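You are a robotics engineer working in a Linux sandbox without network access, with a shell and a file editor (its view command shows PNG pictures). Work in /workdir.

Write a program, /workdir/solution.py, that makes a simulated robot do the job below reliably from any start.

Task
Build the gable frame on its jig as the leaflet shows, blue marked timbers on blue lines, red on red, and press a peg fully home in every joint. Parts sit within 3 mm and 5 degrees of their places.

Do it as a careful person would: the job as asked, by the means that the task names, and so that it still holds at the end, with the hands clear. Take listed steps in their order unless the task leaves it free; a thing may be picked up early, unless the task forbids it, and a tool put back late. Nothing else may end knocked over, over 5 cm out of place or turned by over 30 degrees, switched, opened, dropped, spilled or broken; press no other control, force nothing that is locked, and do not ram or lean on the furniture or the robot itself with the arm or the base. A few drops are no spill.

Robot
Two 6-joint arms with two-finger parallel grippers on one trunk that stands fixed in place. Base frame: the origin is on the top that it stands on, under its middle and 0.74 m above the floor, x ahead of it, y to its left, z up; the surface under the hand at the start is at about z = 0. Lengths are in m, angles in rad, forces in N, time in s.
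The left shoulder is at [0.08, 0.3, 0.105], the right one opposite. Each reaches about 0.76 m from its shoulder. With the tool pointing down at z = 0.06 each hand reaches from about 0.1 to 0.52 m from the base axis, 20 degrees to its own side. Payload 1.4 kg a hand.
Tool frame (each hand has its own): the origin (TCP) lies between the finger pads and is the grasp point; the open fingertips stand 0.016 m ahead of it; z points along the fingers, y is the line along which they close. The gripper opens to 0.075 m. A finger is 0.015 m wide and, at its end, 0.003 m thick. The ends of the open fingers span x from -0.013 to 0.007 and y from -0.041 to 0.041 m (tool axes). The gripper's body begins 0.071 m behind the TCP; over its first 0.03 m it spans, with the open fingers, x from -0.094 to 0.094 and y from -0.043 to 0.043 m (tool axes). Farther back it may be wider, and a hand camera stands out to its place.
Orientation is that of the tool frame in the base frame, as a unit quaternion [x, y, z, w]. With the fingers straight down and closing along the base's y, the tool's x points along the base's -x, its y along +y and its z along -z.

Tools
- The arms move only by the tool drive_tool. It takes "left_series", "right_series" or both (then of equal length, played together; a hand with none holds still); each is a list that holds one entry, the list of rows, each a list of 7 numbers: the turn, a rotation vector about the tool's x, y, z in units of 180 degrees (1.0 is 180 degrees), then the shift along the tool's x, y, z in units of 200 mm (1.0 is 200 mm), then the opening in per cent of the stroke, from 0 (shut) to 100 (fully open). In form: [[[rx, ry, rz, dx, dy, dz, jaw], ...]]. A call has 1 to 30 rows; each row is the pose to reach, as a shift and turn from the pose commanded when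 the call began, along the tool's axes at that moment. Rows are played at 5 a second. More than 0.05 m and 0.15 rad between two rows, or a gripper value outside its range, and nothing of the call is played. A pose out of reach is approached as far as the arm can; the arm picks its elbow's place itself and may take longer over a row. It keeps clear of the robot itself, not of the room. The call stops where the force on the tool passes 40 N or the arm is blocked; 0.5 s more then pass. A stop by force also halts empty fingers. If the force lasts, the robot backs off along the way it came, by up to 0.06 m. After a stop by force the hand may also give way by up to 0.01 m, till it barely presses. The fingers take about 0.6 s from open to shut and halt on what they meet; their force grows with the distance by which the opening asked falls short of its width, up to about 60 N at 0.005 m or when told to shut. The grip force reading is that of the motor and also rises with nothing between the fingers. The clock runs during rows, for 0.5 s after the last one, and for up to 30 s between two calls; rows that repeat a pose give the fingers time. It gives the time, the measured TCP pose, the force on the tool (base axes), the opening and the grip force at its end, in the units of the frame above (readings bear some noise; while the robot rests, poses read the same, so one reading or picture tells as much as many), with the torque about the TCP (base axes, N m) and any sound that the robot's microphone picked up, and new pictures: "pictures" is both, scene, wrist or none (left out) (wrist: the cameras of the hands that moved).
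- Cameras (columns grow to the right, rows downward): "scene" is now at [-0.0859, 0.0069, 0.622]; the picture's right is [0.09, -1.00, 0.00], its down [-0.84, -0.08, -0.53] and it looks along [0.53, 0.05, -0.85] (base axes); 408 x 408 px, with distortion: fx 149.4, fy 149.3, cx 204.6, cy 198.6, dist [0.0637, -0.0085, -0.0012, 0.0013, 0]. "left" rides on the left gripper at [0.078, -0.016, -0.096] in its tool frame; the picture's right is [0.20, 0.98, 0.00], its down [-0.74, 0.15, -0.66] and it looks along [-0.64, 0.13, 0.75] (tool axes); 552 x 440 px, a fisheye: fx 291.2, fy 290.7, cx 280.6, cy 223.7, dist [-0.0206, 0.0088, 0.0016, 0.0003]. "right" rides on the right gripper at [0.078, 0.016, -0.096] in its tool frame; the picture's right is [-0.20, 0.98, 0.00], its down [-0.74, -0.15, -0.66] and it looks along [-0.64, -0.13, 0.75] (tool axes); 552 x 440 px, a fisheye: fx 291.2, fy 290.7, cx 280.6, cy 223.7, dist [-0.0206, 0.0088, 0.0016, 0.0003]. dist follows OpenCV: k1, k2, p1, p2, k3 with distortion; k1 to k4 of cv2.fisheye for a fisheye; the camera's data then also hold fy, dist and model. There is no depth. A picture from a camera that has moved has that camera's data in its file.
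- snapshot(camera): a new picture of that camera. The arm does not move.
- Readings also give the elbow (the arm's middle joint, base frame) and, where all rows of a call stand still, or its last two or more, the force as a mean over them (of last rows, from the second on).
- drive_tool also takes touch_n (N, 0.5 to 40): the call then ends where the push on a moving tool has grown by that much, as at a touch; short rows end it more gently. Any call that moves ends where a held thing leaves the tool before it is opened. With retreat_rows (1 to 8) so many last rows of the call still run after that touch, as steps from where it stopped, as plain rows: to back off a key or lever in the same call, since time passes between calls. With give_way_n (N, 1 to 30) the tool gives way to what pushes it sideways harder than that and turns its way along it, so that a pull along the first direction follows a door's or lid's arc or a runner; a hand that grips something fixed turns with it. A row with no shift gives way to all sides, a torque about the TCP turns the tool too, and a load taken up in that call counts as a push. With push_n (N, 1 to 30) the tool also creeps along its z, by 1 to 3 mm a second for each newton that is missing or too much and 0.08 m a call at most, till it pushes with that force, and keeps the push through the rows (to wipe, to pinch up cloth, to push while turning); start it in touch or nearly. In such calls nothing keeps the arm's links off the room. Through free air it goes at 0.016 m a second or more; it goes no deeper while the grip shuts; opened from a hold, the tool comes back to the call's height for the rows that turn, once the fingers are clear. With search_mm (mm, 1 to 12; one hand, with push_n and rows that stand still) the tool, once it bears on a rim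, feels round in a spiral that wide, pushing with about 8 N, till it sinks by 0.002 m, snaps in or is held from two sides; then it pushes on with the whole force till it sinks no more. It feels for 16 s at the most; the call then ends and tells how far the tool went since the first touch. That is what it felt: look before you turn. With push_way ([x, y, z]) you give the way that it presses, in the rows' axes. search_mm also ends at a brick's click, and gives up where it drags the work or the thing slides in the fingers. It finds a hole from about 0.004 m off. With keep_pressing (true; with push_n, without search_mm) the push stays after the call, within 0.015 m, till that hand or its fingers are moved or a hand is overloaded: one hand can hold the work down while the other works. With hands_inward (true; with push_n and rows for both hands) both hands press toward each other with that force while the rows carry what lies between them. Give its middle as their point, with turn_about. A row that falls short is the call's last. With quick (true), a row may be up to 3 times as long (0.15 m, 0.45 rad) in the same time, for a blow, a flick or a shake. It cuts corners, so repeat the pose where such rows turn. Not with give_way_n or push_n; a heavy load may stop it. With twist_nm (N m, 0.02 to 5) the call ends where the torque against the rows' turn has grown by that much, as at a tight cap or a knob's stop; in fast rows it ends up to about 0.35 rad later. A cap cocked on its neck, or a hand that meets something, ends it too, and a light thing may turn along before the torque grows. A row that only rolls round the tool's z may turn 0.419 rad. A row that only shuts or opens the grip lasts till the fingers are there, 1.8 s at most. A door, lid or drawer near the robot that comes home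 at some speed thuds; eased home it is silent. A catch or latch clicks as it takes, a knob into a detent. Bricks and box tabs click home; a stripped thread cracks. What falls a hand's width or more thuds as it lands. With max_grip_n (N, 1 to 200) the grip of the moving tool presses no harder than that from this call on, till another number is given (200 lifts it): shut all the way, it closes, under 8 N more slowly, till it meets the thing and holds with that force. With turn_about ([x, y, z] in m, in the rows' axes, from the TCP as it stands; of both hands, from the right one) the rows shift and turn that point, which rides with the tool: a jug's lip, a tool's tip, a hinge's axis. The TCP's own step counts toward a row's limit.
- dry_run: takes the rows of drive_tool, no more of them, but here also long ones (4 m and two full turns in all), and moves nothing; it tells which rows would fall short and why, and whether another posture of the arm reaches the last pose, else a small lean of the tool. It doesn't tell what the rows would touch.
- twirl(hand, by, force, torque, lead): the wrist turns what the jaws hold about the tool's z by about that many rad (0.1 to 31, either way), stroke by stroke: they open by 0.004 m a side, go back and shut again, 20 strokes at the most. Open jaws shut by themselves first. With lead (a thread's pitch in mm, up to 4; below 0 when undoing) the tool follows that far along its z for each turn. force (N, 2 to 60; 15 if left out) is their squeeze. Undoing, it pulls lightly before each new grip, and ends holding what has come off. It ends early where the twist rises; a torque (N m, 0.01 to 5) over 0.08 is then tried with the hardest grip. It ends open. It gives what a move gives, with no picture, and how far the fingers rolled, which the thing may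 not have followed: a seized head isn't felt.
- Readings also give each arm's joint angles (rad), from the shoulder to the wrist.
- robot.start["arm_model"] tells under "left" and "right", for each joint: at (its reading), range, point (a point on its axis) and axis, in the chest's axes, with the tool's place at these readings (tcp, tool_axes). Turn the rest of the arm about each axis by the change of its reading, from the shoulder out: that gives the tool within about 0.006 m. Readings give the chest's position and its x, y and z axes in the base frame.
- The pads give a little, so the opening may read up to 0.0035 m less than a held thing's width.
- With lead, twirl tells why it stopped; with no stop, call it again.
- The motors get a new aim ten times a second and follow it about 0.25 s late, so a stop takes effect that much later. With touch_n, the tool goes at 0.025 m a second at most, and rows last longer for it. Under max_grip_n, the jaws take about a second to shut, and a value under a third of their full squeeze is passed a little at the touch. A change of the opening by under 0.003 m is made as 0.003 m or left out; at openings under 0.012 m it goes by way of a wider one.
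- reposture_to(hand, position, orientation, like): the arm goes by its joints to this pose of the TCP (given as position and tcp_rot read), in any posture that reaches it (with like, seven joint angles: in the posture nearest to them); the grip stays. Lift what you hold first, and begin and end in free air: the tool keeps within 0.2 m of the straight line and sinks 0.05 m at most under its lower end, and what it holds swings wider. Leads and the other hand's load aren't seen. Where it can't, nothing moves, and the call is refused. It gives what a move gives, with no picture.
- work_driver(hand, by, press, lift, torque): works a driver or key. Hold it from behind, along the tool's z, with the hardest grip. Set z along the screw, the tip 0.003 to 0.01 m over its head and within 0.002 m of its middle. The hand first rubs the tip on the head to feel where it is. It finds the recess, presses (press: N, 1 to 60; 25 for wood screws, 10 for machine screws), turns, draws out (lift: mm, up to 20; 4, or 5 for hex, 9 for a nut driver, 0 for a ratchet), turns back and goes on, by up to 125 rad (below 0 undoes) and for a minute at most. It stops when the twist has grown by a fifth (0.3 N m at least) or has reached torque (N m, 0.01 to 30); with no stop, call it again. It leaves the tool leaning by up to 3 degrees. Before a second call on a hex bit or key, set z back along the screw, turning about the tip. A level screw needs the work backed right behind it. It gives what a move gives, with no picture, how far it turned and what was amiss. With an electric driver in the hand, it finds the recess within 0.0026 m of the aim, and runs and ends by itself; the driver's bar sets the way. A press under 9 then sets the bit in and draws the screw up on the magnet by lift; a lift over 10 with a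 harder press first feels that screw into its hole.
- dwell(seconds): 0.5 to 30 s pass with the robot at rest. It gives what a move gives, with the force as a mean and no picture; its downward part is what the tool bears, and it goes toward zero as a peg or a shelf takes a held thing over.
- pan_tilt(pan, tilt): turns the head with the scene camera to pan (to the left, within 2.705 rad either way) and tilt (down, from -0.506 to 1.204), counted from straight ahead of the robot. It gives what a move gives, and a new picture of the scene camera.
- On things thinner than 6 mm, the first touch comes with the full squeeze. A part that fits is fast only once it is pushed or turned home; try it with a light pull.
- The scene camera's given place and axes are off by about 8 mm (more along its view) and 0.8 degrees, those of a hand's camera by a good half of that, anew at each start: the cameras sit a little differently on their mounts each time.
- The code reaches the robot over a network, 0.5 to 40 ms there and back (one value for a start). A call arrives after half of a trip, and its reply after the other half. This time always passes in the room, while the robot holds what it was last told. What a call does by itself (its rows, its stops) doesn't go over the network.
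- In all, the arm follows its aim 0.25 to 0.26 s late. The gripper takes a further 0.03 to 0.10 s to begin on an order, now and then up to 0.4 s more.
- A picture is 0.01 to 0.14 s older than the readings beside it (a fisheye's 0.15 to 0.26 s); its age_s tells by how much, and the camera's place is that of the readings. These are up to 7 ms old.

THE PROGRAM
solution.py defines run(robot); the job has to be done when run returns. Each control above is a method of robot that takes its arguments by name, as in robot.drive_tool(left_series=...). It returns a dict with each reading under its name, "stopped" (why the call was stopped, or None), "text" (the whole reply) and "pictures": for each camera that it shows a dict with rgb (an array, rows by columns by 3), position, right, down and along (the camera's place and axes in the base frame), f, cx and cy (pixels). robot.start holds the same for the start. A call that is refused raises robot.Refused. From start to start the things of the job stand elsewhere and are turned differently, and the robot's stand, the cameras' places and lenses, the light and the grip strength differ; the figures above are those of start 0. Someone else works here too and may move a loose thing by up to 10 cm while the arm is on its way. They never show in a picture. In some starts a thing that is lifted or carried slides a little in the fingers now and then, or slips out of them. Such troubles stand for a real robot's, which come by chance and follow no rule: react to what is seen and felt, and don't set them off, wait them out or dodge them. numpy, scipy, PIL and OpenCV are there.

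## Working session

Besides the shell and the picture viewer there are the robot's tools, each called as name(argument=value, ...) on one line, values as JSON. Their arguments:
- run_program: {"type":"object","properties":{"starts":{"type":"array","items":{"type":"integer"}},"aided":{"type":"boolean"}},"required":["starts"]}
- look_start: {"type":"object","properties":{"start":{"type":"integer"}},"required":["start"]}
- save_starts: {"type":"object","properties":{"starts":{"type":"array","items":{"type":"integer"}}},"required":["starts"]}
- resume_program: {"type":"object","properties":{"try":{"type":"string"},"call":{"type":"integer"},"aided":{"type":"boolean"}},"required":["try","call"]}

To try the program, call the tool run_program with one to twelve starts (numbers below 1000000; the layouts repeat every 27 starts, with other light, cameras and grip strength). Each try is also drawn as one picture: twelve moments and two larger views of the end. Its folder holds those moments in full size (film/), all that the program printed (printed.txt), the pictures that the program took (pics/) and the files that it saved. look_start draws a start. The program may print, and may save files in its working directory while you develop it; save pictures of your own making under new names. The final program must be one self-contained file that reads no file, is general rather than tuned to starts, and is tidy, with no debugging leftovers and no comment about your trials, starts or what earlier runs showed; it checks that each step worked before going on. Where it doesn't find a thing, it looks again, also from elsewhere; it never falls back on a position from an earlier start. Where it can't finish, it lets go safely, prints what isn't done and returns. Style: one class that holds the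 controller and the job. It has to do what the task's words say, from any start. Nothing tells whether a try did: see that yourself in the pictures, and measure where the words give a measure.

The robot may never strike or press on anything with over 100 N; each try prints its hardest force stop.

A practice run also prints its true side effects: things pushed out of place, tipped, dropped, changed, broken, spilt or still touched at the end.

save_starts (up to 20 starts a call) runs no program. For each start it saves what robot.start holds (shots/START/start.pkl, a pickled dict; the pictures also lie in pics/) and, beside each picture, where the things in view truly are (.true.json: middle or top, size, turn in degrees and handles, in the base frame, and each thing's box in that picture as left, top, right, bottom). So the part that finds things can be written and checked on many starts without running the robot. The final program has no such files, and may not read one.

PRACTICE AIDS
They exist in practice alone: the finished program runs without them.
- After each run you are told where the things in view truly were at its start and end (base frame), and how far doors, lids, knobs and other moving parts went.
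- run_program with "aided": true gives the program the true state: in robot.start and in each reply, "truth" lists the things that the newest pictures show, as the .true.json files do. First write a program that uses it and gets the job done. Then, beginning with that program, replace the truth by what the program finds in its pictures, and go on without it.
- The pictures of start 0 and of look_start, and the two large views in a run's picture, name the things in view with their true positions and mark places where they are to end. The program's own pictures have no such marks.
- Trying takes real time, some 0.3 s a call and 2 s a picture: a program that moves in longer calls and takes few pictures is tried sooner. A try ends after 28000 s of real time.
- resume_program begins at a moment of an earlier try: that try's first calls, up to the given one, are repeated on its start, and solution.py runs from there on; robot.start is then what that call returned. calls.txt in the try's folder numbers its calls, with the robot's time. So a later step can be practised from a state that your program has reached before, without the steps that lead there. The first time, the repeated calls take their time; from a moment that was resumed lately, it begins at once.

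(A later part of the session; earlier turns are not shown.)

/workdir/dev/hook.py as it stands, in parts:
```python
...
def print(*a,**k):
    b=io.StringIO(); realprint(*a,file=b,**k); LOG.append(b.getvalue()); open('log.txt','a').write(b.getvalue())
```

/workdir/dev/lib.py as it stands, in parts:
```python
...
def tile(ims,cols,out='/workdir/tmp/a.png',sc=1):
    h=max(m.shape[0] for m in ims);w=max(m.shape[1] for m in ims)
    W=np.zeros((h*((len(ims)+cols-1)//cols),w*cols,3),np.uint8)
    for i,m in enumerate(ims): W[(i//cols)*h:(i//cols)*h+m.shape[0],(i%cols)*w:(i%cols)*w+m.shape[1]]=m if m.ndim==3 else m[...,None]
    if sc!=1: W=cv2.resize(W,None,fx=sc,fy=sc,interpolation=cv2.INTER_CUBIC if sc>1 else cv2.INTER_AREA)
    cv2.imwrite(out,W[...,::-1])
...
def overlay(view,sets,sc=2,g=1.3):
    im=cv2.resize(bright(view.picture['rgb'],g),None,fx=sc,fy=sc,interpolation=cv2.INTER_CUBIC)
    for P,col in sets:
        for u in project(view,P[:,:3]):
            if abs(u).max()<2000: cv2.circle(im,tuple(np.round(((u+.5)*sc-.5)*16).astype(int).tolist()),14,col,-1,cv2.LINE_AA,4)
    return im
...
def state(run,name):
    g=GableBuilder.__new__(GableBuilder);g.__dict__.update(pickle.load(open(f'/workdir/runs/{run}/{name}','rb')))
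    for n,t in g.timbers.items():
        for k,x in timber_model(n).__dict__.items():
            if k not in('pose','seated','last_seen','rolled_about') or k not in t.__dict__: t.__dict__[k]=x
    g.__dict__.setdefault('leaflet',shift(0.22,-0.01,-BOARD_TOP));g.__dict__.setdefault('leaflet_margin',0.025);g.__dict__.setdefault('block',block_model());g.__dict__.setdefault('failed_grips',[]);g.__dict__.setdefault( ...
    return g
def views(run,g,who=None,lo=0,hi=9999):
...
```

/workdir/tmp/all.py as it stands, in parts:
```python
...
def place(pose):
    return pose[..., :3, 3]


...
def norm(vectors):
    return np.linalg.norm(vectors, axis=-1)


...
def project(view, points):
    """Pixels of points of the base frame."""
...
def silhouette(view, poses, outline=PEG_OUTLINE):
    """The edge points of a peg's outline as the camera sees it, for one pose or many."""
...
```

```bash
cd /workdir; cat src/i_pegs.py; cat dev/hook.py dev/x20.py dev/build.sh dev/lib.py dev/plog.py
```

```text
    # ---- taking up pegs

    @staticmethod
    def peg_grips(width):
        """Tool poses in a lying peg's frame for its shank, its head or its ends, what speaks against each,
        and which of them leave the head free for the other hand."""
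        ends, shank = width == HEAD + SHANK, width == 2 * SHANK_RADIUS
        turn, tilt, lean, clear, other = grid((0, np.pi), np.linspace(-0.6, 0.6, 9), (0, -0.2, 0.2, -0.4, 0.4),
                                              (0.5 * MM, 3 * MM), [0] if shank else (0, -1, 1))
        tools = (spin(Y, np.pi / 2) @ spin(Z, turn + (np.pi / 2 if ends else 0.3 * other)) @ spin(X, lean)
                 @ spin(Y, tilt) @ shift(MM + 3 * MM * other * ends, 0, -FINGERTIP))
        points = apply(tools, finger_points([width + PEG_ROOM]))
        depth = HEAD_RADIUS - clear - points[..., 0].max(1)
        beside, above = (np.where(points[..., 0] + depth[:, None] > -reach, points[..., 2], 1).min(1)
                         for reach in (HEAD_RADIUS + MM, 24 * MM))
        along = 3.5 * MM - beside if shank else (SHANK * ends - HEAD) / 2
        costs = ((6 * MM - depth) / (3 * MM))**2 + other**2 + 2 * ends
        keep = depth > -3 * MM
        return (shift(depth, 0, along) @ tools)[keep], costs[keep], (shank & (beside - above < 2.6 * MM))[keep]

    @staticmethod
    def head_grip(tilt):
        """A peg's pose in the tool frame when the fingers hold its head from behind, with the tip tilted toward the camera."""
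        return shift(-1.5 * MM, 0, FINGERTIP) @ spin(Y, tilt) @ shift(z=5 * MM + 7 * MM * np.abs(np.sin(tilt)))

    def plan_head_grip(self, arm, poses, reliefs, tilts=HEAD_TILTS):
        """For each pose of a standing peg and each tilt, the least cost of holding its head, and the turn for that."""
        turns = np.arange(0, 2 * np.pi, 0.1)
        tools = poses[:, None, None] @ spin(Z, turns) @ inv(self.head_grip(np.array(tilts)))[:, None]
        bend, roll = np.moveaxis(np.nan_to_num(self.joints(arm, tools)[..., 4:]), -1, 0)
        costs = self.costs(arm, tools, [2 * HEAD_RADIUS + PEG_ROOM], reliefs) + 4 * bend**2 + roll**2 / 2
        return costs.min(-1) + (np.array(tilts) / 0.4)**2, turns[costs.argmin(-1)]

    def plan_peg(self, peg, reliefs):
        """The best grip on a peg, with the tool's pose in the peg's frame; a handy grip leads on to a joint."""
        plans = []
        for arm in (self.right, self.left):
            if standing(peg):
                homes = np.array([self.home(joint) for joint in ([peg.joint] if peg.joint else self.open_joints())])
                costs, turns = self.plan_head_grip(arm, np.r_[peg.pose[None], homes], reliefs)
                total = costs[0] + costs[1:].min(0)
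                tool = spin(Z, turns[0, total.argmin()]) @ inv(self.head_grip(HEAD_TILTS[total.argmin()]))
                plans.append(Plan(total.min() - 20, peg, arm, tool, 2 * HEAD_RADIUS, True))
                continue
            for width in (2 * SHANK_RADIUS, 2 * HEAD_RADIUS, HEAD + SHANK):
                tools, costs, handy = self.peg_grips(width)
                handy &= arm is self.right
                total = self.costs(arm, peg.pose @ tools, [width, width + PEG_ROOM], reliefs) + costs + 5 * ~handy
                plans.append(Plan(total.min(), peg, arm, tools[total.argmin()], width, handy[total.argmin()]))
        return min(plans, key=lambda plan: plan.cost)

    def close_in(self, arm, peg, tool, opening):
        """Brings the fingers close over a peg; gives the view from there and the peg as that shows it."""
        planned = peg.pose
        view = self.reach_for(arm, planned @ tool)
        self.review(view)
        self.lose(peg, place(planned))
        self.add_pegs([new for new in self.detect_pegs([view], place(planned)) if new.score > 0.62])
        same = [new for new in self.pegs if not new.joint and norm(spine(new.pose) - spine(planned)).max() < 7 * MM]
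        if not same:
            raise Trouble("a peg has moved")
        peg, arm.opening = same[0], opening
        view = self.steer(arm, view, shift(z=0.018) @ peg.pose @ tool, pace=0.008, look=True)
        if not standing(peg):
            peg.pose = fit_peg(view, peg.pose, spread([0.003, 0.003, 0.05], [MM, MM, 0.1 * MM])).pose
        return view, peg

    def pick_peg(self, plan):
        arm = plan.arm
        view, peg = self.close_in(arm, plan.peg, plan.tool, plan.width + PEG_ROOM)
        tool = shift(z=0 if standing(peg) else -1.5 * MM) @ peg.pose @ plan.tool
        self.descend(arm, view, tool, 0.005)
        self.grasp(arm, peg, inv(tool) @ peg.pose, plan.width)
        self.lift(arm)
        print('   picked', self.robot.n, round(float(peg.score), 2), arm.width)

    def drag_peg(self, peg):
        """Sets the fingertips on the head of a peg that no grip suits, and drags it toward a better place."""
        reliefs, opening = self.widened(peg), 3 * MM
        ways = DRAG_WAY * spin(Z, np.arange(12) * np.pi / 6)[:, :3, 0]
        x, y, _ = np.moveaxis(place(peg.pose) + np.multiply.outer((0.3, 0.6, 1), ways), -1, 0)
        courses = resting(reliefs[0], x, y, np.arctan2(*peg.pose[1::-1, 2]), 0 * x)
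        free = (courses[..., 2, 3] < peg.pose[2, 3] + 2 * MM).all(0) & (self.room(spine(courses[-1])) > 0)
        gains = [min(self.plan_peg(new_peg(pose, 0), reliefs).cost, 100) for pose in courses[-1, free]]
        top, plans = spine(peg.pose)[3] + (0, 0, HEAD_RADIUS), []
        pitch, roll, lean = grid(np.arange(0, 1, 0.15), np.arange(-2, 2.1, 0.25), (0, -0.3, 0.3))
        for arm in self.arms:
            tools = upright(arm.hand, top, pitch, roll, lean) @ shift(MM, 0, -FINGERTIP)
            costs = self.costs(arm, tools, [opening], reliefs) + 10 * (pitch**2 + lean**2)
            for way, gain in zip(ways[free], gains):
                total = costs + self.costs(arm, shift(*way - (0, 0, 4 * MM)) @ tools, [opening], reliefs) + gain
                total += 20 * norm(top + way - arm_base(arm.hand) - 0.35 * unit(top - arm_base(arm.hand)))
                plans.append((total.min(), arm, inv(peg.pose) @ tools[total.argmin()], way))
        cost, arm, tool, way = min(plans, key=lambda plan: plan[0], default=[np.inf] * 4)
        print('drag', self.robot.n, cost, way, np.round(gains, 1))
        if np.isinf(cost):
            self.lose(peg, place(peg.pose))
            raise Trouble("a peg is out of the fingers' reach")
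        view, peg = self.close_in(arm, peg, tool, opening)
        self.lose(peg, place(peg.pose))
        self.steer(arm, view, shift(z=-6 * MM) @ peg.pose @ tool, pace=0.005)
        self.move(arm, shift(*way) @ self.tool(arm, arm.want), pace=0.004)
        self.add_pegs(self.detect_pegs([self.lift(arm, look=True)], place(peg.pose)))

    def clear_away(self, peg):
        """Takes a peg off a timber's seat."""
        plan = self.plan_peg(peg, self.widened(peg))
        if plan.cost > AWKWARD:
            return self.drag_peg(peg)
        self.pick_peg(plan)
        self.lay_handy(plan.arm)

    def lay_handy(self, arm):
        """Lays the held peg down where the right hand gets a good grip on its shank."""
        reliefs, (tools, costs, handy) = self.widened(arm.held), self.peg_grips(2 * SHANK_RADIUS)
        poses = self.free_spots(arm.held, reliefs, spin(Y, np.pi / 2))
        total = self.costs(arm, poses @ inv(arm.grip), [arm.width + PEG_ROOM], reliefs)
        total += 3 * norm(place(poses) - place(self.tool(arm)))
        total += self.costs(self.right, poses[:, None] @ tools[np.argsort(costs + 99 * ~handy)[:3]], [2 * SHANK_RADIUS + PEG_ROOM], reliefs).min(1)
        if np.isinf(total.min()):
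            raise Trouble("there is no handy place for a peg")
        self.lay_down(arm, poses[total.argmin()])

    def arm_error(self, view):
        """Where the jig and the frame show the tool to be, in the frame of the tool as it is reckoned."""
        with contextlib.suppress(Trouble):
            self.localise(view)
        return inv(self.tool(view.arm)) @ self.view_tool(view)

    def hand_over(self, tilt):
        """The right hand holds out a peg by its shank, the left one takes it by the head, and the right camera measures that."""
        left, right, grip = self.left, self.right, self.head_grip(tilt)
        across = unit(np.cross(right.grip[:3, 2], [0, 0, 1]))
        right.grip[:3, :2] = np.c_[np.cross(across, right.grip[:3, 2]), across]
        meeting = forward("right", HANDOVER) @ shift(7 * MM, 0, 10 * MM) @ spin(Y, -np.pi / 2)
        right_error = self.arm_error(self.travel(right, meeting @ inv(right.grip), look=True))
        self.check_hold(right)
        left.opening, tool = 0.026, self.tool(right) @ right_error @ right.grip @ spin(Z, np.pi / 2) @ inv(grip)
        self.travel(left, tool @ shift(z=-APPROACH))
        view = self.move(left, tool @ shift(z=-0.02), pace=0.008, look=True)
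        left_error = self.arm_error(view)
        self.steer(left, view, tool, pace=0.006)
        if self.shut(left, 2 * HEAD_RADIUS):
            left.held, left.grip, right.held = right.held, grip, None
            view, tool = self.set_opening(right, 0.04, look=True), self.tool(left) @ left_error
            view.pose = self.tool(right) @ right_error @ self.mount(right)
            view.free = hide(view, view.free, [apply(tool, solid) for solid in gripper_solids(left.width)], 1)
            fit = fit_peg(view, tool @ grip, spread([0.01, 0.02, 0.01], [2 * MM, 0.1 * MM, 2.5 * MM], tool), SHANK_OUTLINE)
            print('   across', self.robot.n, fit.count, round(fit.share, 2), (place(inv(tool @ grip) @ fit.pose) * 1e3).round(1))
            if fit.share > 0.55:
                left.grip = inv(tool) @ fit.pose
        else:
            self.set_opening(left, 0.03)
        self.move(left, self.tool(left, left.want) @ shift(z=-APPROACH), pace=0.012)
        if left.held is None:
            raise Trouble("the left hand missed a peg")

    # ---- driving pegs home

    def open_joints(self):
        return [joint for joint in JOINTS if joint not in [peg.joint for peg in self.pegs]]

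    def home(self, joint):
        """The pose of a peg that is home in a joint."""
        return shift(*self.hole(joint[1], joint[0])) @ DOWN

    def measure_peg(self, view, doubt):
        """Measures how a peg that is held by the head sits in the fingers, save for its distance from the camera."""
        arm, tool = view.arm, self.view_tool(view)
        axes = tool.copy()
        axes[:3, 2] = unit(apply(tool @ arm.grip, TIP[None])[0] - place(view.pose))
        axes[:3, 0] = unit(np.cross(axes[:3, 1], axes[:3, 2]))
        fit = fit_peg(view, tool @ arm.grip, spread([0.003] * 3, [doubt, doubt / 2, 0.01 * MM], axes), SHANK_OUTLINE)
        if fit.share > 0.7:
            arm.grip = inv(tool) @ fit.pose
        print('    measured', fit.count, round(fit.share, 2), (apply(arm.grip, TIP[None])[0] * 1e3).round(1))

    def peg_error(self, view, doubt=0):
        """Adds to the view the held peg's tip, how far that is off its hole, and how high over its home.

        With a doubt (m), the peg is first measured in the fingers."""
        self.check_hold(view.arm)
        if doubt:
            self.measure_peg(view, doubt)
        view.tip = apply(self.view_tool(self.localise(view)) @ view.arm.grip, TIP[None])[0]
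        miss = view.tip - apply(self.home(view.arm.held.joint), TIP[None])[0]
        view.off, view.high = norm(miss[:2]), miss[2]
        print('    ', self.robot.n, (miss * 1e3).round(1))
        return view

    def slide_on_ray(self, view, way, length):
        """Corrects the held peg's distance from the camera, so that its tip goes so far this way."""
        ray = unit(view.tip - place(view.pose))
        view.arm.grip = shift(*length / (ray @ way) * ray @ self.view_tool(view)[:3, :3]) @ view.arm.grip

    def enter_hole(self, arm, turn):
        """Steers the held peg's tip into its hole; where it lands on the rim, that tells its distance from the camera."""
        def goal(high):
            return shift(z=high) @ self.home(arm.held.joint) @ spin(Z, turn) @ inv(arm.grip)

        self.park(self.other(arm))
        view = self.travel(arm, goal(SHANK + 0.02), look=True)
        for attempt in range(9):
            self.peg_error(view, 1.5 * MM)
            for _ in range(4 if attempt else 3):
                view = self.steer(arm, view, goal(SHANK + (5 if attempt else 6) * MM), pace=0.006, look=True)
                if self.peg_error(view, 0.4 * MM).off < MM:
                    break
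            self.steer(arm, view, goal(SHANK - 6 * MM), pace=0.004, push=(place(arm.grip), 2))
            self.bear(arm, apply(arm.grip, TIP[None])[0], 16)
            view = self.peg_error(self.ease(arm, look=True))
            hidden = sample(view.oak, project(view, view.tip + [[0, 0, MM]]))[0] < 0.5
            print('    tip', sample(view.oak, project(view, view.tip + [[0, 0, MM]])))
            if hidden and view.high < SHANK - 2 * MM and view.off < 5 * MM:
                way = unit((view.tip - place(view.pose)) * (1, 1, 0))
                self.slide_on_ray(view, way, (place(goal(0) @ arm.grip) - view.tip) @ way)
                print('   entered', attempt, (apply(arm.grip, TIP[None])[0] * 1e3).round(1))
                return
            self.slide_on_ray(view, np.eye(3)[Z], 0.75 * np.clip(SHANK - view.high, -5 * MM, 5 * MM))
            view = self.move(arm, shift(z=0.016) @ self.tool(arm), pace=0.008, look=True)
        raise Trouble("a peg does not find its hole")

    def press_peg(self, arm):
        """Presses the held peg home, works the timbers into line where it sticks, lets go and looks how it sits."""
        peg, tip = arm.held, apply(arm.grip, TIP[None])[0]
        for attempt in range(3):
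            if attempt:
                self.wiggle(arm, tip, np.diag([0.05, 0.05, 0]), 3 + 0.7 * (attempt + peg.presses), 4)
            with contextlib.suppress(Trouble):  # the robot ends a press that is too much for its joints
                self.bear(arm, tip, 26)
                if attempt or peg.presses:
                    self.wiggle(arm, tip, np.diag([0.03, 0.03, 0]), 2, 26)
                    self.bear(arm, tip, 34)
            if self.peg_error(self.ease(arm, look=True)).high < 3 * MM:
                break
        print('  clearance', -apply(inv(arm.grip), finger_points([0]))[:, 2].max() * 1e3)
        view = self.leave_peg(arm, look=True)
        peg.presses += 1
        peg.seated = self.standing_out(view, peg) < (0.8 + 0.4 * peg.presses) * MM or peg.presses > 5

    def leave_peg(self, arm, **options):
        """Lets go of a peg that stands in its joint."""
        peg = arm.held
        view = self.let_go(arm, 2 * HEAD_RADIUS + PEG_ROOM, **options)
        peg.pose = self.home(peg.joint)
        self.pegs.append(peg)
        return view

    def standing_out(self, view, peg):
        """Measures how far a peg stands out of its joint."""
        self.localise(view)
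        home = self.home(peg.joint)
        fit = fit_peg(view, shift(z=4 * MM) @ home, spread([0.005] * 3, [0.2 * MM, 0.2 * MM, 5 * MM]), HEAD_OUTLINE)
        oak = sample(view.oak, project(view, spine(home)[:5])).mean()
        print('  checked', self.robot.n, fit.count, round(fit.share, 2), oak.round(2), ((place(fit.pose) - place(home)) * 1e3).round(1))
        if oak < 0.3 and fit.share < 0.6:
            self.lose(peg, place(home))
            raise Trouble("a peg is not in its joint")
        peg.pose = fit.pose
        return peg.pose[2, 3] - home[2, 3]

    def regrip(self, arm, peg, tool):
        """Takes a peg that stands in its joint by the head."""
        view = self.reach_for(arm, peg.pose @ tool)
        self.standing_out(view, peg)
        arm.opening = 2 * HEAD_RADIUS + PEG_ROOM
        view = self.localise(self.steer(arm, view, shift(z=0.02) @ peg.pose @ tool, pace=0.008, look=True))
        view = self.localise(self.steer(arm, view, shift(z=2 * MM) @ peg.pose @ tool, pace=0.005, look=True))
        self.grasp(arm, peg, inv(self.view_tool(view)) @ peg.pose, 2 * HEAD_RADIUS)

    def load_peg(self, plan):
        """Gets a peg into a hand by its head and chooses its joint; gives that arm and its turn about the peg."""
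        stood = standing(plan.peg)
        self.pick_peg(plan)
        if stood:
            arm, joints, tilts = plan.arm, self.open_joints(), [np.arcsin(plan.arm.grip[0, 2])]
        else:
            arm, joints, tilts = self.left, self.open_joints()[:1], HEAD_TILTS
        homes = np.array([self.home(joint) for joint in joints])
        costs, turns = self.plan_head_grip(arm, homes, self.widened(None), tilts)
        joint, tilt = np.unravel_index(costs.argmin(), costs.shape)
        print('   joint', joints[joint], tilts[tilt], costs.min().round(1), 'nominal', apply(self.head_grip(tilts[tilt]), TIP[None])[0] * 1e3)
        if arm.held is None:
            self.hand_over(tilts[tilt])
        arm.held.joint = joints[joint]
        return arm, turns[joint, tilt]

    def place_peg(self):
        """Brings one more peg home, the easiest first."""
        done = len(self.seated_pegs())
        for _ in range(10):
            if len(self.pegs) == done:
                self.take_stock()
            plans = [self.plan_peg(peg, self.widened(peg)) for peg in self.pegs if not peg.seated]
            if not plans:
                raise Trouble("no more pegs are to be seen")
            plan = min(plans, key=lambda plan: plan.cost)
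            print('peg', self.robot.n, round(plan.cost, 1), plan.arm.hand, plan.width, plan.handy, place(plan.peg.pose) * 1e3, inv(plan.tool)[:3, 2])
            if plan.peg.joint:
                self.regrip(plan.arm, plan.peg, plan.tool)
                self.press_peg(plan.arm)
            elif plan.cost > AWKWARD:
                self.drag_peg(plan.peg)
            elif plan.handy:
                arm, turn = self.load_peg(plan)
                self.enter_hole(arm, turn)
                self.press_peg(arm)
            else:
                self.pick_peg(plan)
                self.lay_handy(plan.arm)
            if len(self.seated_pegs()) > done:
                return
        raise Trouble("a peg does not get home")


# ======== DEV HOOK ========
import pickle, time, os, traceback
np.set_printoptions(precision=3,suppress=True,linewidth=200)
class Tap:
    def __init__(s,r): s.r=r; s.start=r.start; s.Refused=r.Refused; s.n=0; s.calls=[]
    def __getattr__(s,k):
        f=getattr(s.r,k)
        def call(**a):
            res=f(**a); s.n+=1
            if res.get('stopped') or 'out of reach' in res['text'] or 'short' in res['text']: print('   !',s.n,k,res.get('stopped'),[l[:200] for l in res['text'].split('\n') if 'reach' in l or 'short' in l])
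            for l in res['text'].split('\n'):
                if 'sound' in l.lower() or 'microphone' in l.lower(): print('   ~',s.n,l[:150])
            return res
        return call
def dump(g,name):
    st={k:v for k,v in g.__dict__.items() if k not in('robot','reply')}
    pickle.dump(st,open(name,'wb'))
def hooked(robot,state=None):
    os.makedirs('v',exist_ok=True); cv2.setNumThreads(0)
    if state:
        s=int(os.getcwd().split('start')[1].split('_')[0]); state=state.format(s)
        g=GableBuilder(SimpleNamespace(start=pickle.load(open(f'/workdir/shots/{s}/start.pkl','rb'))))
        st=pickle.load(open('/workdir/runs/'+state,'rb'))
        for new,old in zip(g.arms,st['arms']):
            for k,x in new.__dict__.items(): old.__dict__.setdefault(k,x)
        fresh=g.timbers
        for n,t in st['timbers'].items():
            for k,x in fresh[n].__dict__.items():
                if k not in('pose','seated','last_seen','rolled_about') or k not in t.__dict__: t.__dict__[k]=x
        for p in st['pegs']: p.__dict__.setdefault('joint',None); p.__dict__.setdefault('presses',0)
        st.pop('lines'); g.__dict__.update(st); g.robot=Tap(robot); g.reply=robot.start
    else: g=GableBuilder(Tap(robot))
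    mk=g.make_view
    def make_view(arm,picture):
        v=mk(arm,picture); g.last_view=None
        d=dict(hand=arm.hand,pose=v.pose.copy(),cov=v.cov,q=arm.q,aim=arm.aim,width=arm.width,n=g.robot.n,who=[f.name for f in traceback.extract_stack()[-7:-1]],
               picture={k:x for k,x in picture.items() if k!='rgb'},png=cv2.imencode('.png',picture['rgb'])[1],held=getattr(arm.held,'name',None),grip=arm.grip,truth=g.reply.get('truth'))
        pickle.dump(d,open(f'v/{g.robot.n:04d}.pkl','wb')); return v
    g.__class__.make_view0=g.__class__.make_view
    object.__setattr__(g,'make_view',make_view)
    return g
_dump=dump
def dump(g,name):
    st={k:v for k,v in g.__dict__.items() if k not in('robot','reply','make_view')}
    pickle.dump(st,open(name,'wb')); print('saved',name,'at call',g.robot.n,'clock',g.reply['clock'],'cpu',round(time.process_time()))
import builtins, io
LOG=[]; realprint=builtins.print
def print(*a,**k):
    b=io.StringIO(); realprint(*a,file=b,**k); LOG.append(b.getvalue()); open('log.txt','a').write(b.getvalue())
def run(robot):
    g=hooked(robot)
    try: g.build()
    except Exception: print('CRASH',traceback.format_exc()[-900:])
    realprint(''.join(l[:110].strip()+'\n' for l in LOG if 'TROUBLE' in l or '~' in l or 'Stopped' in l)[-1200:]+''.join(l for l in LOG if 'CRASH' in l),sum(t.seated for t in g.timbers.values()),len(g.seated_pegs()),g.robot.n)
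#!/bin/bash
# build.sh [experiment file]: without an argument, the clean solution (debug lines = single-quoted prints and dumps are dropped)
cd /workdir; if [ -z "$1" ]; then cat src/*.py | grep -vE "^\s*(print\('|dump\()" > solution.py; else cat src/*.py dev/hook.py $1 > solution.py; fi
python3 -c "import ast;ast.parse(open('solution.py').read())" && wc -l solution.py
import pickle, sys, json, glob, os, time
open('/workdir/tmp/all.py','w').write(''.join(open(f).read() for f in sorted(glob.glob('/workdir/src/*.py'))));exec(compile(open('/workdir/tmp/all.py').read(),'/workdir/tmp/all.py','exec'))
np.set_printoptions(precision=3,suppress=True,linewidth=170)
def oldpics(run,tag=None):
    L=pickle.load(open(f'/workdir/runs/{run}/log.pkl','rb'));out=[];last=None
    for t,res,c in L:
        if 'clock' in res: last=res
        if res.get('pictures') and (tag is None or t==tag):
            for cam,p in res['pictures'].items(): p['cam']=cam;p['res']=last;p['cmd']=c;p['tag']=t;out.append(p)
    return out
def tile(ims,cols,out='/workdir/tmp/a.png',sc=1):
    h=max(m.shape[0] for m in ims);w=max(m.shape[1] for m in ims)
    W=np.zeros((h*((len(ims)+cols-1)//cols),w*cols,3),np.uint8)
    for i,m in enumerate(ims): W[(i//cols)*h:(i//cols)*h+m.shape[0],(i%cols)*w:(i%cols)*w+m.shape[1]]=m if m.ndim==3 else m[...,None]
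    if sc!=1: W=cv2.resize(W,None,fx=sc,fy=sc,interpolation=cv2.INTER_CUBIC if sc>1 else cv2.INTER_AREA)
    cv2.imwrite(out,W[...,::-1])
def bright(m,g=1.4): return np.clip(m.astype(float)*g,0,255).astype(np.uint8)
def overlay(view,sets,sc=2,g=1.3):
    im=cv2.resize(bright(view.picture['rgb'],g),None,fx=sc,fy=sc,interpolation=cv2.INTER_CUBIC)
    for P,col in sets:
        for u in project(view,P[:,:3]):
            if abs(u).max()<2000: cv2.circle(im,tuple(np.round(((u+.5)*sc-.5)*16).astype(int).tolist()),14,col,-1,cv2.LINE_AA,4)
    return im
def truth(s):
    seen={}
    for c in ['scene','left','right']:
        for t in json.load(open(f'/workdir/shots/{s}/pics/000_{c}.true.json'))['things']:
            seen[(t['name'],tuple(t['centre']))]=t
    return list(seen.values())
def readpose(res,h):
    T=shift(*res[h+'_position']);T[:3,:3]=Rotation.from_quat(res[h+'_tcp_rot']).as_matrix();return T
def offline(run):
    s=int(run.split('start')[1]); st=pickle.load(open(f'/workdir/shots/{s}/start.pkl','rb'))
    return GableBuilder(SimpleNamespace(start=st))
def oldview(g,p):
    h=p['cam'];arm=g.left if h=='left' else g.right
    arm.q=inverse(h,readpose(p['res'],h));T=shift(*p['cmd'][h][0]);T[:3,:3]=p['cmd'][h][1];arm.aim=inverse(h,T);arm.width=p['res'][h+'_grip_width']
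    return g.make_view(arm,p)
def tname(n): return n.replace(' marked','')
def state(run,name):
    g=GableBuilder.__new__(GableBuilder);g.__dict__.update(pickle.load(open(f'/workdir/runs/{run}/{name}','rb')))
    for n,t in g.timbers.items():
        for k,x in timber_model(n).__dict__.items():
            if k not in('pose','seated','last_seen','rolled_about') or k not in t.__dict__: t.__dict__[k]=x
    g.__dict__.setdefault('leaflet',shift(0.22,-0.01,-BOARD_TOP));g.__dict__.setdefault('leaflet_margin',0.025);g.__dict__.setdefault('block',block_model());g.__dict__.setdefault('failed_grips',[]);g.__dict__.setdefault('pegs',[]);g.lines=jig_lines(list(g.timbers.values()))
    return g
def views(run,g,who=None,lo=0,hi=9999):
    out=[]
    for f in sorted(glob.glob(f'/workdir/runs/{run}/v/*.pkl')):
        if not lo<=int(f[-8:-4])<=hi: continue
        d=pickle.load(open(f,'rb'))
        if who and who not in d['who']: continue
        d['picture']['rgb']=cv2.imdecode(d.pop('png'),1);v=SimpleNamespace(**d);v.keys=None;v.arm=g.left if v.hand=='left' else g.right
        v.free=g.free_pixels(v,g.view_tool(v),v.width);v.oak=oak_map(v.picture['rgb'],np.percentile(v.arm.board_tints,60,0)) if getattr(v.arm,'board_tints',None) else None;out.append(v)
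    return out
import sys,re
# one line per peg from a log
for run in sys.argv[1:]:
    print(run); cur=''
    for l in open(f'/workdir/runs/{run}/log.txt'):
        t=l.split()
        if not t: continue
        if t[0]=='peg': print(cur); cur=f'{t[1]} c{t[2]} {t[3][0]}{float(t[4])*1e3:.0f}{t[5][0]} '
        elif t[0]=='joint': cur+=re.search(r'\((-?\d+, -?\d+)\)\) ([\d.]+)',l).expand(r'J\1 t\2 ').replace(', ',','); nom=[float(x) for x in l.split('[')[-1].strip(']\n').split()]
        elif t[0]=='across': cur+=f'a{t[3]}'+re.sub(r'\s+',' ',l[l.index('['):].strip())+' '
        elif t[0]=='entered': e=[float(x) for x in l.split('[')[-1].strip(']\n').split()]; cur+=f'E{t[1]}({e[0]-nom[0]:.1f},{e[2]-nom[2]:.1f}) h'
        elif t[0].isdigit() and ' h' in cur[-22:] and 'cl' not in cur[-22:] and '[[' not in l: cur+=l.split()[-1].strip(']')+' '
        elif t[0]=='clearance': cur+=f'cl{float(t[1]):.0f} '
        elif t[0]=='checked': cur+=f'chk{t[3]}:{t[-1].strip("]")} ' if t[-1]!=']' else f'chk{t[3]}:{t[-2]} '
        elif t[0] in('TROUBLE','GAVE','~'): cur+='\n  **'+l.strip()[:110]+'** '
        elif t[0]=='!': cur+='! '
    print(cur)
```

```bash
cd /workdir; python3 dev/plog.py 036_start7 036_start13 036_start14 | cut -c1-230
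```

```text
036_start7

270 c0.8 r8T 
  **TROUBLE a peg has moved 273** 
276 c1.1 r8T J0,-150 t0.4 a0.89[ 0.4 -0. 1.5] E1(0.2,0.9) h-0.6 cl6 chk0.9:-0.1 
312 c1.3 r8T J0,150 t0.26 a1.0[-1.3 -0. -2. ] E2(-1.5,-2.6) h0.3 cl2 chk0.95:-0.5 
357 c1.4 r8T 
  **TROUBLE a peg has moved 360** 
362 c1.8 r8T J72,-78 t0.4 a0.9[ 1.6 -0. 3.4] E1(2.3,-1.2) h0.4 cl5 chk0.81:-0.2 
397 c5.2 r8T J72,78 t0.26 a1.0[-2.4 -0. -2.1] E0(-1.8,-1.2) h0.2 cl3 chk0.95:-0.7 
426 c6.4 r13F 
  **TROUBLE a peg has moved 429** 
431 c6.7 r8T J0,-40 t0.26 a1.0[-2.2 -0. -4.1] E2(-3.3,-2.5) h-0.4 cl2 chk0.86:-0.5 
475 c6.7 r13F 
488 c0.9 r8T J0,40 t0.26 a1.0[-1.5 -0. -1.8] E1(-0.8,-0.0) h-2.6 cl5 chk0.95:0.1 
524 c6.7 r13F 
537 c0.8 r8T J-65,-105 t0.26 a1.0[-0.2 0. 0.7] E2(0.2,-1.9) h0.5 cl3 chk1.0:-0.3 
580 c10.0 l13F 
  **TROUBLE a peg has moved 582** 
584 c3.7 r8T 
  **TROUBLE a peg has moved 587** 
590 c6.9 r13F 
  **TROUBLE a peg has moved 592** 
594 c4.6 r8T 
  **TROUBLE a peg has moved 596** 
599 c8.2 r13F 
  **TROUBLE a peg has moved 601** 
603 c13.3 r35F 
  **TROUBLE a peg has moved 605** 
608 c0.8 r8T J-65,105 t0.26 a1.0[ 0.4 -0. -0.8] E0(0.2,-1.1) h0.1 cl4 chk1.0:-0.5 
638 cinf r8F 
  **TROUBLE a peg has moved 641** 
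643 cinf r8F 
  **TROUBLE a peg has moved 645** 
647 cinf r8F 
  **TROUBLE a peg has moved 649** 
651 c6.0 r8F 
663 c0.8 r8T J0,-105 t0.26 a1.0[-1.2 -0. -0.3] E1(-1.2,-0.8) h0.2 cl4 chk0.9:0.9 
698 c6.4 r13F 
  **TROUBLE a peg has moved 701** 
703 c6.8 r13F 
  **TROUBLE a peg has moved 705** 
707 c13.7 r13F 
  **TROUBLE the fingers missed the peg 715** 
768 c15.1 r35F ! 
  **TROUBLE the fingers missed the peg 778** 
781 cinf r8F 
036_start13

274 c0.7 r8T J0,-150 t0.26 a1.0[-0.2 -0. -2. ] E0(-0.5,-1.5) h cl3 chk1.0:-0.3 
301 c0.7 r8T J0,150 t0.26 a1.0[-1.9 -0. -2.5] E0(-2.7,-0.6) h-1.4 cl4 chk1.0:-0.2 
328 c0.8 r8T J72,-78 t0.26 a1.0[-1.9 -0. -3.5] E0(-4.8,-0.0) h12.5 ! 1.2 cl4 chk0.33:0. 
363 c0.8 r8T J72,78 t0.26 a0.91[-0.7 -0. -0.9] E1(-0.5,-2.3) h0.4 cl2 chk1.0:-0.2 
396 c0.9 r8T J0,-40 t0.26 a1.0[-0.9 -0. -1.7] E0(-0.9,-1.1) h-1.5 cl4 chk0.95:-0.1 
425 c1.1 r8T J0,40 t0.26 a0.9[-0.9 -0. 1.1] E3(-0.9,1.0) h-0.8 cl6 chk0.95:-0.9 
476 c1.7 r8T J-65,-105 t0.26 a1.0[-0.6 -0. 0.8] E0(-0.5,2.0) h cl7 chk1.0:-0.1 
506 c6.2 r13F 
519 c0.8 r8T J-65,105 t0.26 a1.0[ 0.2 -0. -1.5] E1(-1.0,-1.5) h-0.3 cl3 chk1.0:-0.5 
553 c6.9 r8F 
566 c0.8 r8T J0,-105 t0.26 a1.0[-1.9 -0. -2.1] E0(-1.4,-0.3) h-2.9 cl4 chk0.76:2. 
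592 c-17.8 r13T chk0.9:0.1 cl5 chk0.86:0.8 
605 c9.7 r8T 
  **TROUBLE the fingers missed the peg 614** 
617 c13.7 r13F 
  **TROUBLE the fingers missed the peg 625** 
678 c8.7 r8T J0,105 t0.26 a1.0[-0.9 -0. -2.6] E0(-1.6,-0.1) h cl4 chk1.0:-0.1 
707 c17.7 r35F 
  **TROUBLE the fingers missed the peg 716** 
768 cinf r8F 
  **TROUBLE a peg has moved 770** 
772 c11.1 l13F 
  **TROUBLE a peg has moved 774** 
827 c14.3 r35F 
  **TROUBLE the fingers missed the peg 836** 
889 c10.7 r13F 
  **TROUBLE a peg has moved 892** 
943 c14.3 r35F 
  **TROUBLE the fingers missed the peg 952** 
1005 cinf r8F 
  **TROUBLE a peg has moved 1007** 
1009 c11.1 l13F 
  **TROUBLE a peg has moved 1011** 
036_start14

  **TROUBLE the red brace has slid in the fingers 174** 
267 c-17.9 r13T J-65,-105 t0.26 E2(-4.0,-2.2) h-0.9 cl2 chk1.0:0.1 
301 c0.7 r8T J0,-150 t0.26 a1.0[-0.5 -0. -3.8] E1(-1.3,-1.9) h cl3 chk0.86:-0.2 
336 c0.7 r8T J0,150 t0.26 a1.0[ 0.4 -0. -1.2] E6(-0.3,-3.1) h cl2 chk1.0:-0.3 
405 c1.0 r8T J72,-78 t0.26 a0.75[-0.4 0. -0.9] E2(0.2,0.8) h-1.4 cl6 chk0.81:-0.4 
450 c1.4 r8T J72,78 t0.26 a1.0[ 1.6 -0. -1.2] E1(1.0,-3.7) h cl1 chk0.76:0.3 
483 c1.7 r8T J0,-40 t0.26 a0.75[-0.4 0. -2. ] E1(-0.8,-2.1) h0.2 cl3 chk0.81:0.8 
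516 c1.8 r8T J0,40 t0.26 a1.0[-2. -0. -0.6] E4(-1.6,-1.8) h0.2 cl3 chk0.95:0.4 
572 c2.5 r8T J-65,105 t0.26 
  **TROUBLE the right arm does not reach there 579** 
588 c1.1 r8T J-65,105 t0.26 a0.88[ 0.4 0. -1.3] E0(0.1,0.9) h6.5 -1.1 cl6 chk0.9:-0.2 
619 c6.6 r13F 
632 c0.8 r8T J0,-105 t0.26 a0.8[ 0.8 -0. -2.6] E0(0.6,-1.5) h-2.9 cl4 chk0.86:1.3 
658 c-17.8 r13T chk1.0:0.4 cl7 chk0.9:0.5 
671 c13.7 r13F 
  **TROUBLE the fingers missed the peg 679** 
682 cinf r8F 
```

```bash
cd /workdir; python3 dev/plog.py 036_start2 036_start3 036_start11 | cut -c1-230; ls runs/036_start7; cat tmp/t24.py
```

```text
036_start2

229 c0.7 r8T J0,-150 t0.26 a1.0[ 0.7 -0. -2.3] E0(-0.1,-1.9) h0.1 cl3 chk0.81:0.3 
258 c0.7 r8T J0,150 t0.26 a1.0[ 0.1 -0. -3. ] E0(-0.1,-2.0) h-0.2 cl3 chk0.9:0.2 
285 c0.8 r8T J72,-78 t0.26 a1.0[ 0.1 -0. -2.4] E0(-0.1,2.0) h-3.5 cl7 chk0.95:0.1 
314 c0.9 r8T J72,78 t0.26 a1.0[ 0.3 -0. -0.2] E0(-1.1,0.6) h-0.5 cl5 chk0.81:-0.8 
342 c1.0 r8T J0,-40 t0.26 a1.0[-0. -0. 1.] E2(-0.0,-0.7) h0.2 cl4 chk0.95:-0.2 
387 c1.0 r8T J0,40 t0.26 a1.0[ 1.2 -0. -3.9] E0(-0.3,-3.3) h cl2 chk1.0:-0.5 
416 c1.1 r8T J-65,-105 t0.26 a1.0[ 0.1 -0. -3.1] E3(-0.9,-1.9) h0.2 cl3 chk1.0:0. 
465 c1.3 r8T J-65,105 t0.26 a0.89[-1. 0. -1.2] E1(-0.9,-1.7) h0.1 cl3 chk0.95:-0.4 
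498 c3.8 r8T J0,-105 t0.26 a1.0[ 0.7 -0. -0.3] E0(0.4,-0.6) h0.1 cl4 chk0.86:1.3 
526 c-17.9 l13T chk0.76:1.1 cl7 chk0.86:0.2 
538 c8.1 l13F ! 
  **TROUBLE the left arm stopped short (out of reach) 539** 
542 c8.4 l13F 
554 c0.7 r8T 
  **TROUBLE a peg has moved 557** 
559 c1.4 r8T J0,105 t0.26 a1.0[-1.9 -0. 0. ] E0(-0.6,2.3) h-1.3 cl7 chk0.71:1.3 
585 c-17.9 l13T chk0.81:1. ! ! cl7 chk0.9:0.4 
599 c15.5 l13F 
611 c0.7 r8T 
  **TROUBLE a peg has moved 614** 
617 c1.9 r8T J150,0 t0.26 a1.0[-0.2 0. 0.3] E1(-0.2,-0.0) h-0.4 cl5 chk0.86:0.7 
036_start3

233 c0.7 r8T J0,-150 t0.26 a1.0[-1.3 -0. -1. ] E0(-1.9,-1.3) h0.1 cl3 chk1.0:-0.1 
261 c0.7 r8T J0,150 t0.26 a0.82[ 1.2 0. -0.8] E0(0.2,-1.7) h cl3 chk0.95:-0.2 
290 c0.7 r8T J72,-78 t0.26 a0.91[-0.7 -0. 1. ] E1(-0.9,-1.1) h0.1 cl4 chk0.95:-0.1 
326 c0.8 r8T 
  **TROUBLE a peg has moved 329** 
332 c1.1 r8T J72,78 t0.26 a0.83[-0.3 0. -4.1] E0(-1.6,-2.2) h-0.5 cl2 chk0.86:0.4 
358 c1.1 r8T J0,-40 t0.26 a0.86[ 0.7 0. -3.5] E2(-0.0,-4.5) h-0.5 cl0 chk1.0:0.5 
396 c1.2 r8T J0,40 t0.26 a0.88[-1.2 -0. -1.5] E0(-1.4,-0.9) h0.4 cl4 chk1.0:-0.6 
423 c1.3 r8T 
  **TROUBLE a peg has moved 426** 
429 c1.1 r8T J-65,-105 t0.26 a0.75[-0.3 0. -2.2] E0(-0.5,0.2) h-1.6 cl5 chk0.9:0.5 
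457 c1.6 r8T J-65,105 t0.26 a1.0[-0.8 0. 0.2] E2(-1.0,1.4) h-1.2 cl6 chk1.0:-0.5 
499 c8.3 r13F 
512 c0.9 r8T J0,-105 t0.26 a0.9[-0.3 -0. -2.8] E1(-0.8,-3.4) h-0.1 cl1 chk0.86:1.2 
544 c9.4 r13F 
557 c0.8 r8T J0,105 t0.26 a1.0[-1.3 -0. -1.9] E0(-0.9,1.7) h-4.8 cl6 chk0.95:-0. 
585 c14.8 r13F 
  **TROUBLE the fingers missed the peg 595** 
648 c19.6 r13F ! 
  **TROUBLE the right arm finds no free way 656** 
665 c1.7 r8T 
  **TROUBLE the right arm finds no free way 665** 
668 c2.6 r8T J150,0 t0.26 a0.83[ 0.9 0. -5.6] E0(-0.9,-4.7) h-0.4 cl0 chk0.9:0.4 
036_start11

261 c-17.9 r13T J-65,-105 t0.26000000000000006 E1(-0.3,-0.7) h-0.8 cl4 chk1.0:-0.7 
284 c0.7 r8T J0,-150 t0.4 a1.0[-0.2 -0. -1.2] E1(-1.6,-1.7) h cl3 chk0.9:0. 
319 c0.7 r8T J0,150 t0.26 a1.0[ 0.3 -0. -5.2] E1(-1.2,-5.5) h0.3 cl-1 chk1.0:-0.1 
356 c0.8 r8T J72,-78 t0.4 a1.0[-1.9 -0. -3.1] E0(-2.9,-1.8) h0.8 cl2 chk0.9:-0.3 
384 c1.0 r8T J72,78 t0.26 a1.0[ 0.7 0. -3. ] E0(1.2,0.9) h-1.8 cl6 chk0.9:-0. 
412 c2.0 r8T J0,-40 t0.26 a1.0[-2. -0. -2.1] E0(-2.4,-0.5) h cl4 chk0.95:0.4 
441 c2.4 r8T J0,40 t0.26 ! 
  **TROUBLE the right arm stopped short (stopped in row 25 (right hand): the held thing left the tool; the command** 
453 c4.6 r8T J0,40 t0.26 a1.0[-2.5 -0. -2.5] E1(-3.5,-0.5) h-0.2 cl4 chk0.95:0.1 
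489 c7.1 r13F 
  **TROUBLE the right arm finds no free way 496** 
  **TROUBLE the right arm finds no free way 499** 
  **TROUBLE the right arm finds no free way 502** 
  **TROUBLE the right arm finds no free way 505** 
  **TROUBLE the right arm finds no free way 508** 
  **TROUBLE the right arm finds no free way 510** 
  **TROUBLE the right arm finds no free way 512** 
  **TROUBLE the right arm finds no free way 514** 
  **TROUBLE the right arm finds no free way 516** 
  **TROUBLE the right arm finds no free way 518** 
  **TROUBLE the right arm finds no free way 520** 
calls.txt
film
film.png
log.txt
p0.pkl
p1.pkl
p2.pkl
p3.pkl
p4.pkl
p5.pkl
p6.pkl
p7.pkl
p8.pkl
pics
printed.txt
solution.py
survey.pkl
t0.pkl
t1.pkl
t2.pkl
t3.pkl
t4.pkl
t5.pkl
t6.pkl
t7.pkl
trouble273.pkl
trouble360.pkl
trouble429.pkl
trouble582.pkl
trouble587.pkl
trouble592.pkl
trouble596.pkl
trouble601.pkl
trouble605.pkl
trouble641.pkl
trouble645.pkl
trouble649.pkl
trouble701.pkl
trouble705.pkl
trouble715.pkl
trouble778.pkl
v
exec(open('/workdir/dev/lib.py').read())
ims=[]
for spec in sys.argv[1:]:
    run,name,ns=spec.split(':');g=state(run,name+'.pkl')
    for n in map(int,ns.split(',')):
      for v in views(run,g,None,n,n):
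        sets=[(apply(t.pose,t.edges[:,:3]),(0,255,0)) for t in g.timbers.values() if t.pose is not None and not t.seated]
        sets+=[(silhouette(v,p.pose),(0,255,255)) for p in g.pegs]
        if v.held in g.timbers: sets.append((apply(g.view_tool(v)@v.grip,g.timbers[v.held].edges[:,:3]),(255,0,255)))
        if v.held=='peg': sets.append((silhouette(v,g.view_tool(v)@v.grip),(255,0,255)))
        im=overlay(v,sets,1);cv2.putText(im,f'{run[9:]}:{v.n}',(5,20),0,.7,(255,255,0),2);ims.append(im)
tile(ims,3)
```

```bash
cd /workdir; cat > tmp/t53.py <<'E'
exec(open('/workdir/dev/lib.py').read())
import re
ims=[]
for spec in sys.argv[1:]:
    run,ns=spec.split(':'); L=open(f'runs/{run}/log.txt').read()
    saves=[(int(n),f) for f,n in re.findall(r'saved (\S+) at call (\d+)',L)]
    plans=[(int(m[0]),np.array(m[1].split(),float)) for m in re.findall(r'\npeg (\d+) .*?\[(.*?)\]',L)]
    for n in map(int,ns.split(',')):
        g=state(run,f'trouble{n}.pkl'); g0=state(run,[f for k,f in saves if k<n][-1])
        v=views(run,g,None,n-12,n); v=[x for x in v if 'reach_for' in x.who][-1]
        P=[p for k,p in plans if k<n][-1]/1e3
        sets=[(silhouette(v,p.pose),(255,0,255)) for p in g0.pegs if not p.seated]+[(silhouette(v,p.pose),(0,255,255)) for p in g.pegs if not p.seated]
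        im=overlay(v,sets,3,1.5);u=project(v,P[None])[0]*3; x,y=np.clip(u.astype(int)-200,0,(552*3-400,440*3-400))
        im=im[y:y+400,x:x+400].copy();cv2.putText(im,f'{run[9:]}:{v.n}',(5,20),0,.7,(255,255,0),2);ims.append(im)
        print(run,n,P*1e3,[(round(float(p.score),2),(place(p.pose)*1e3).round(0)) for p in g.pegs if not p.seated and norm(place(p.pose)-P)<0.05])
tile(ims,4)
E
python3 tmp/t53.py 036_start7:273,360,429,582,587,592,596,601,605,641,645,649
```

```text
036_start7 273 [ 319.868 -173.61     6.5  ] []
036_start7 360 [ 424.219 -130.417   12.522] [(0.92, array([ 424., -131.,   16.]))]
036_start7 429 [ 423.588 -131.215   16.   ] [(0.68, array([ 429., -124.,   26.]))]
036_start7 582 [ 429.068 -124.379   25.862] [(0.9, array([ 425., -132.,   12.]))]
036_start7 587 [ 425.446 -131.818   11.819] [(0.87, array([ 423., -133.,   16.]))]
036_start7 592 [ 423.12 -133.06   16.  ] [(0.89, array([ 424., -130.,   13.]))]
036_start7 596 [ 424.376 -130.411   13.086] [(0.86, array([ 422., -131.,   16.]))]
036_start7 601 [ 422.124 -130.758   16.   ] [(0.69, array([ 425., -125.,   28.]))]
036_start7 605 [ 268.06  -131.737    6.5  ] [(0.97, array([ 238., -161.,    7.]))]
036_start7 641 [ 310.318 -263.03     6.5  ] []
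036_start7 645 [411.386 -60.373  18.5  ] []
036_start7 649 [ 424.808 -124.573   28.006] [(0.92, array([ 425., -130.,   13.]))]
```

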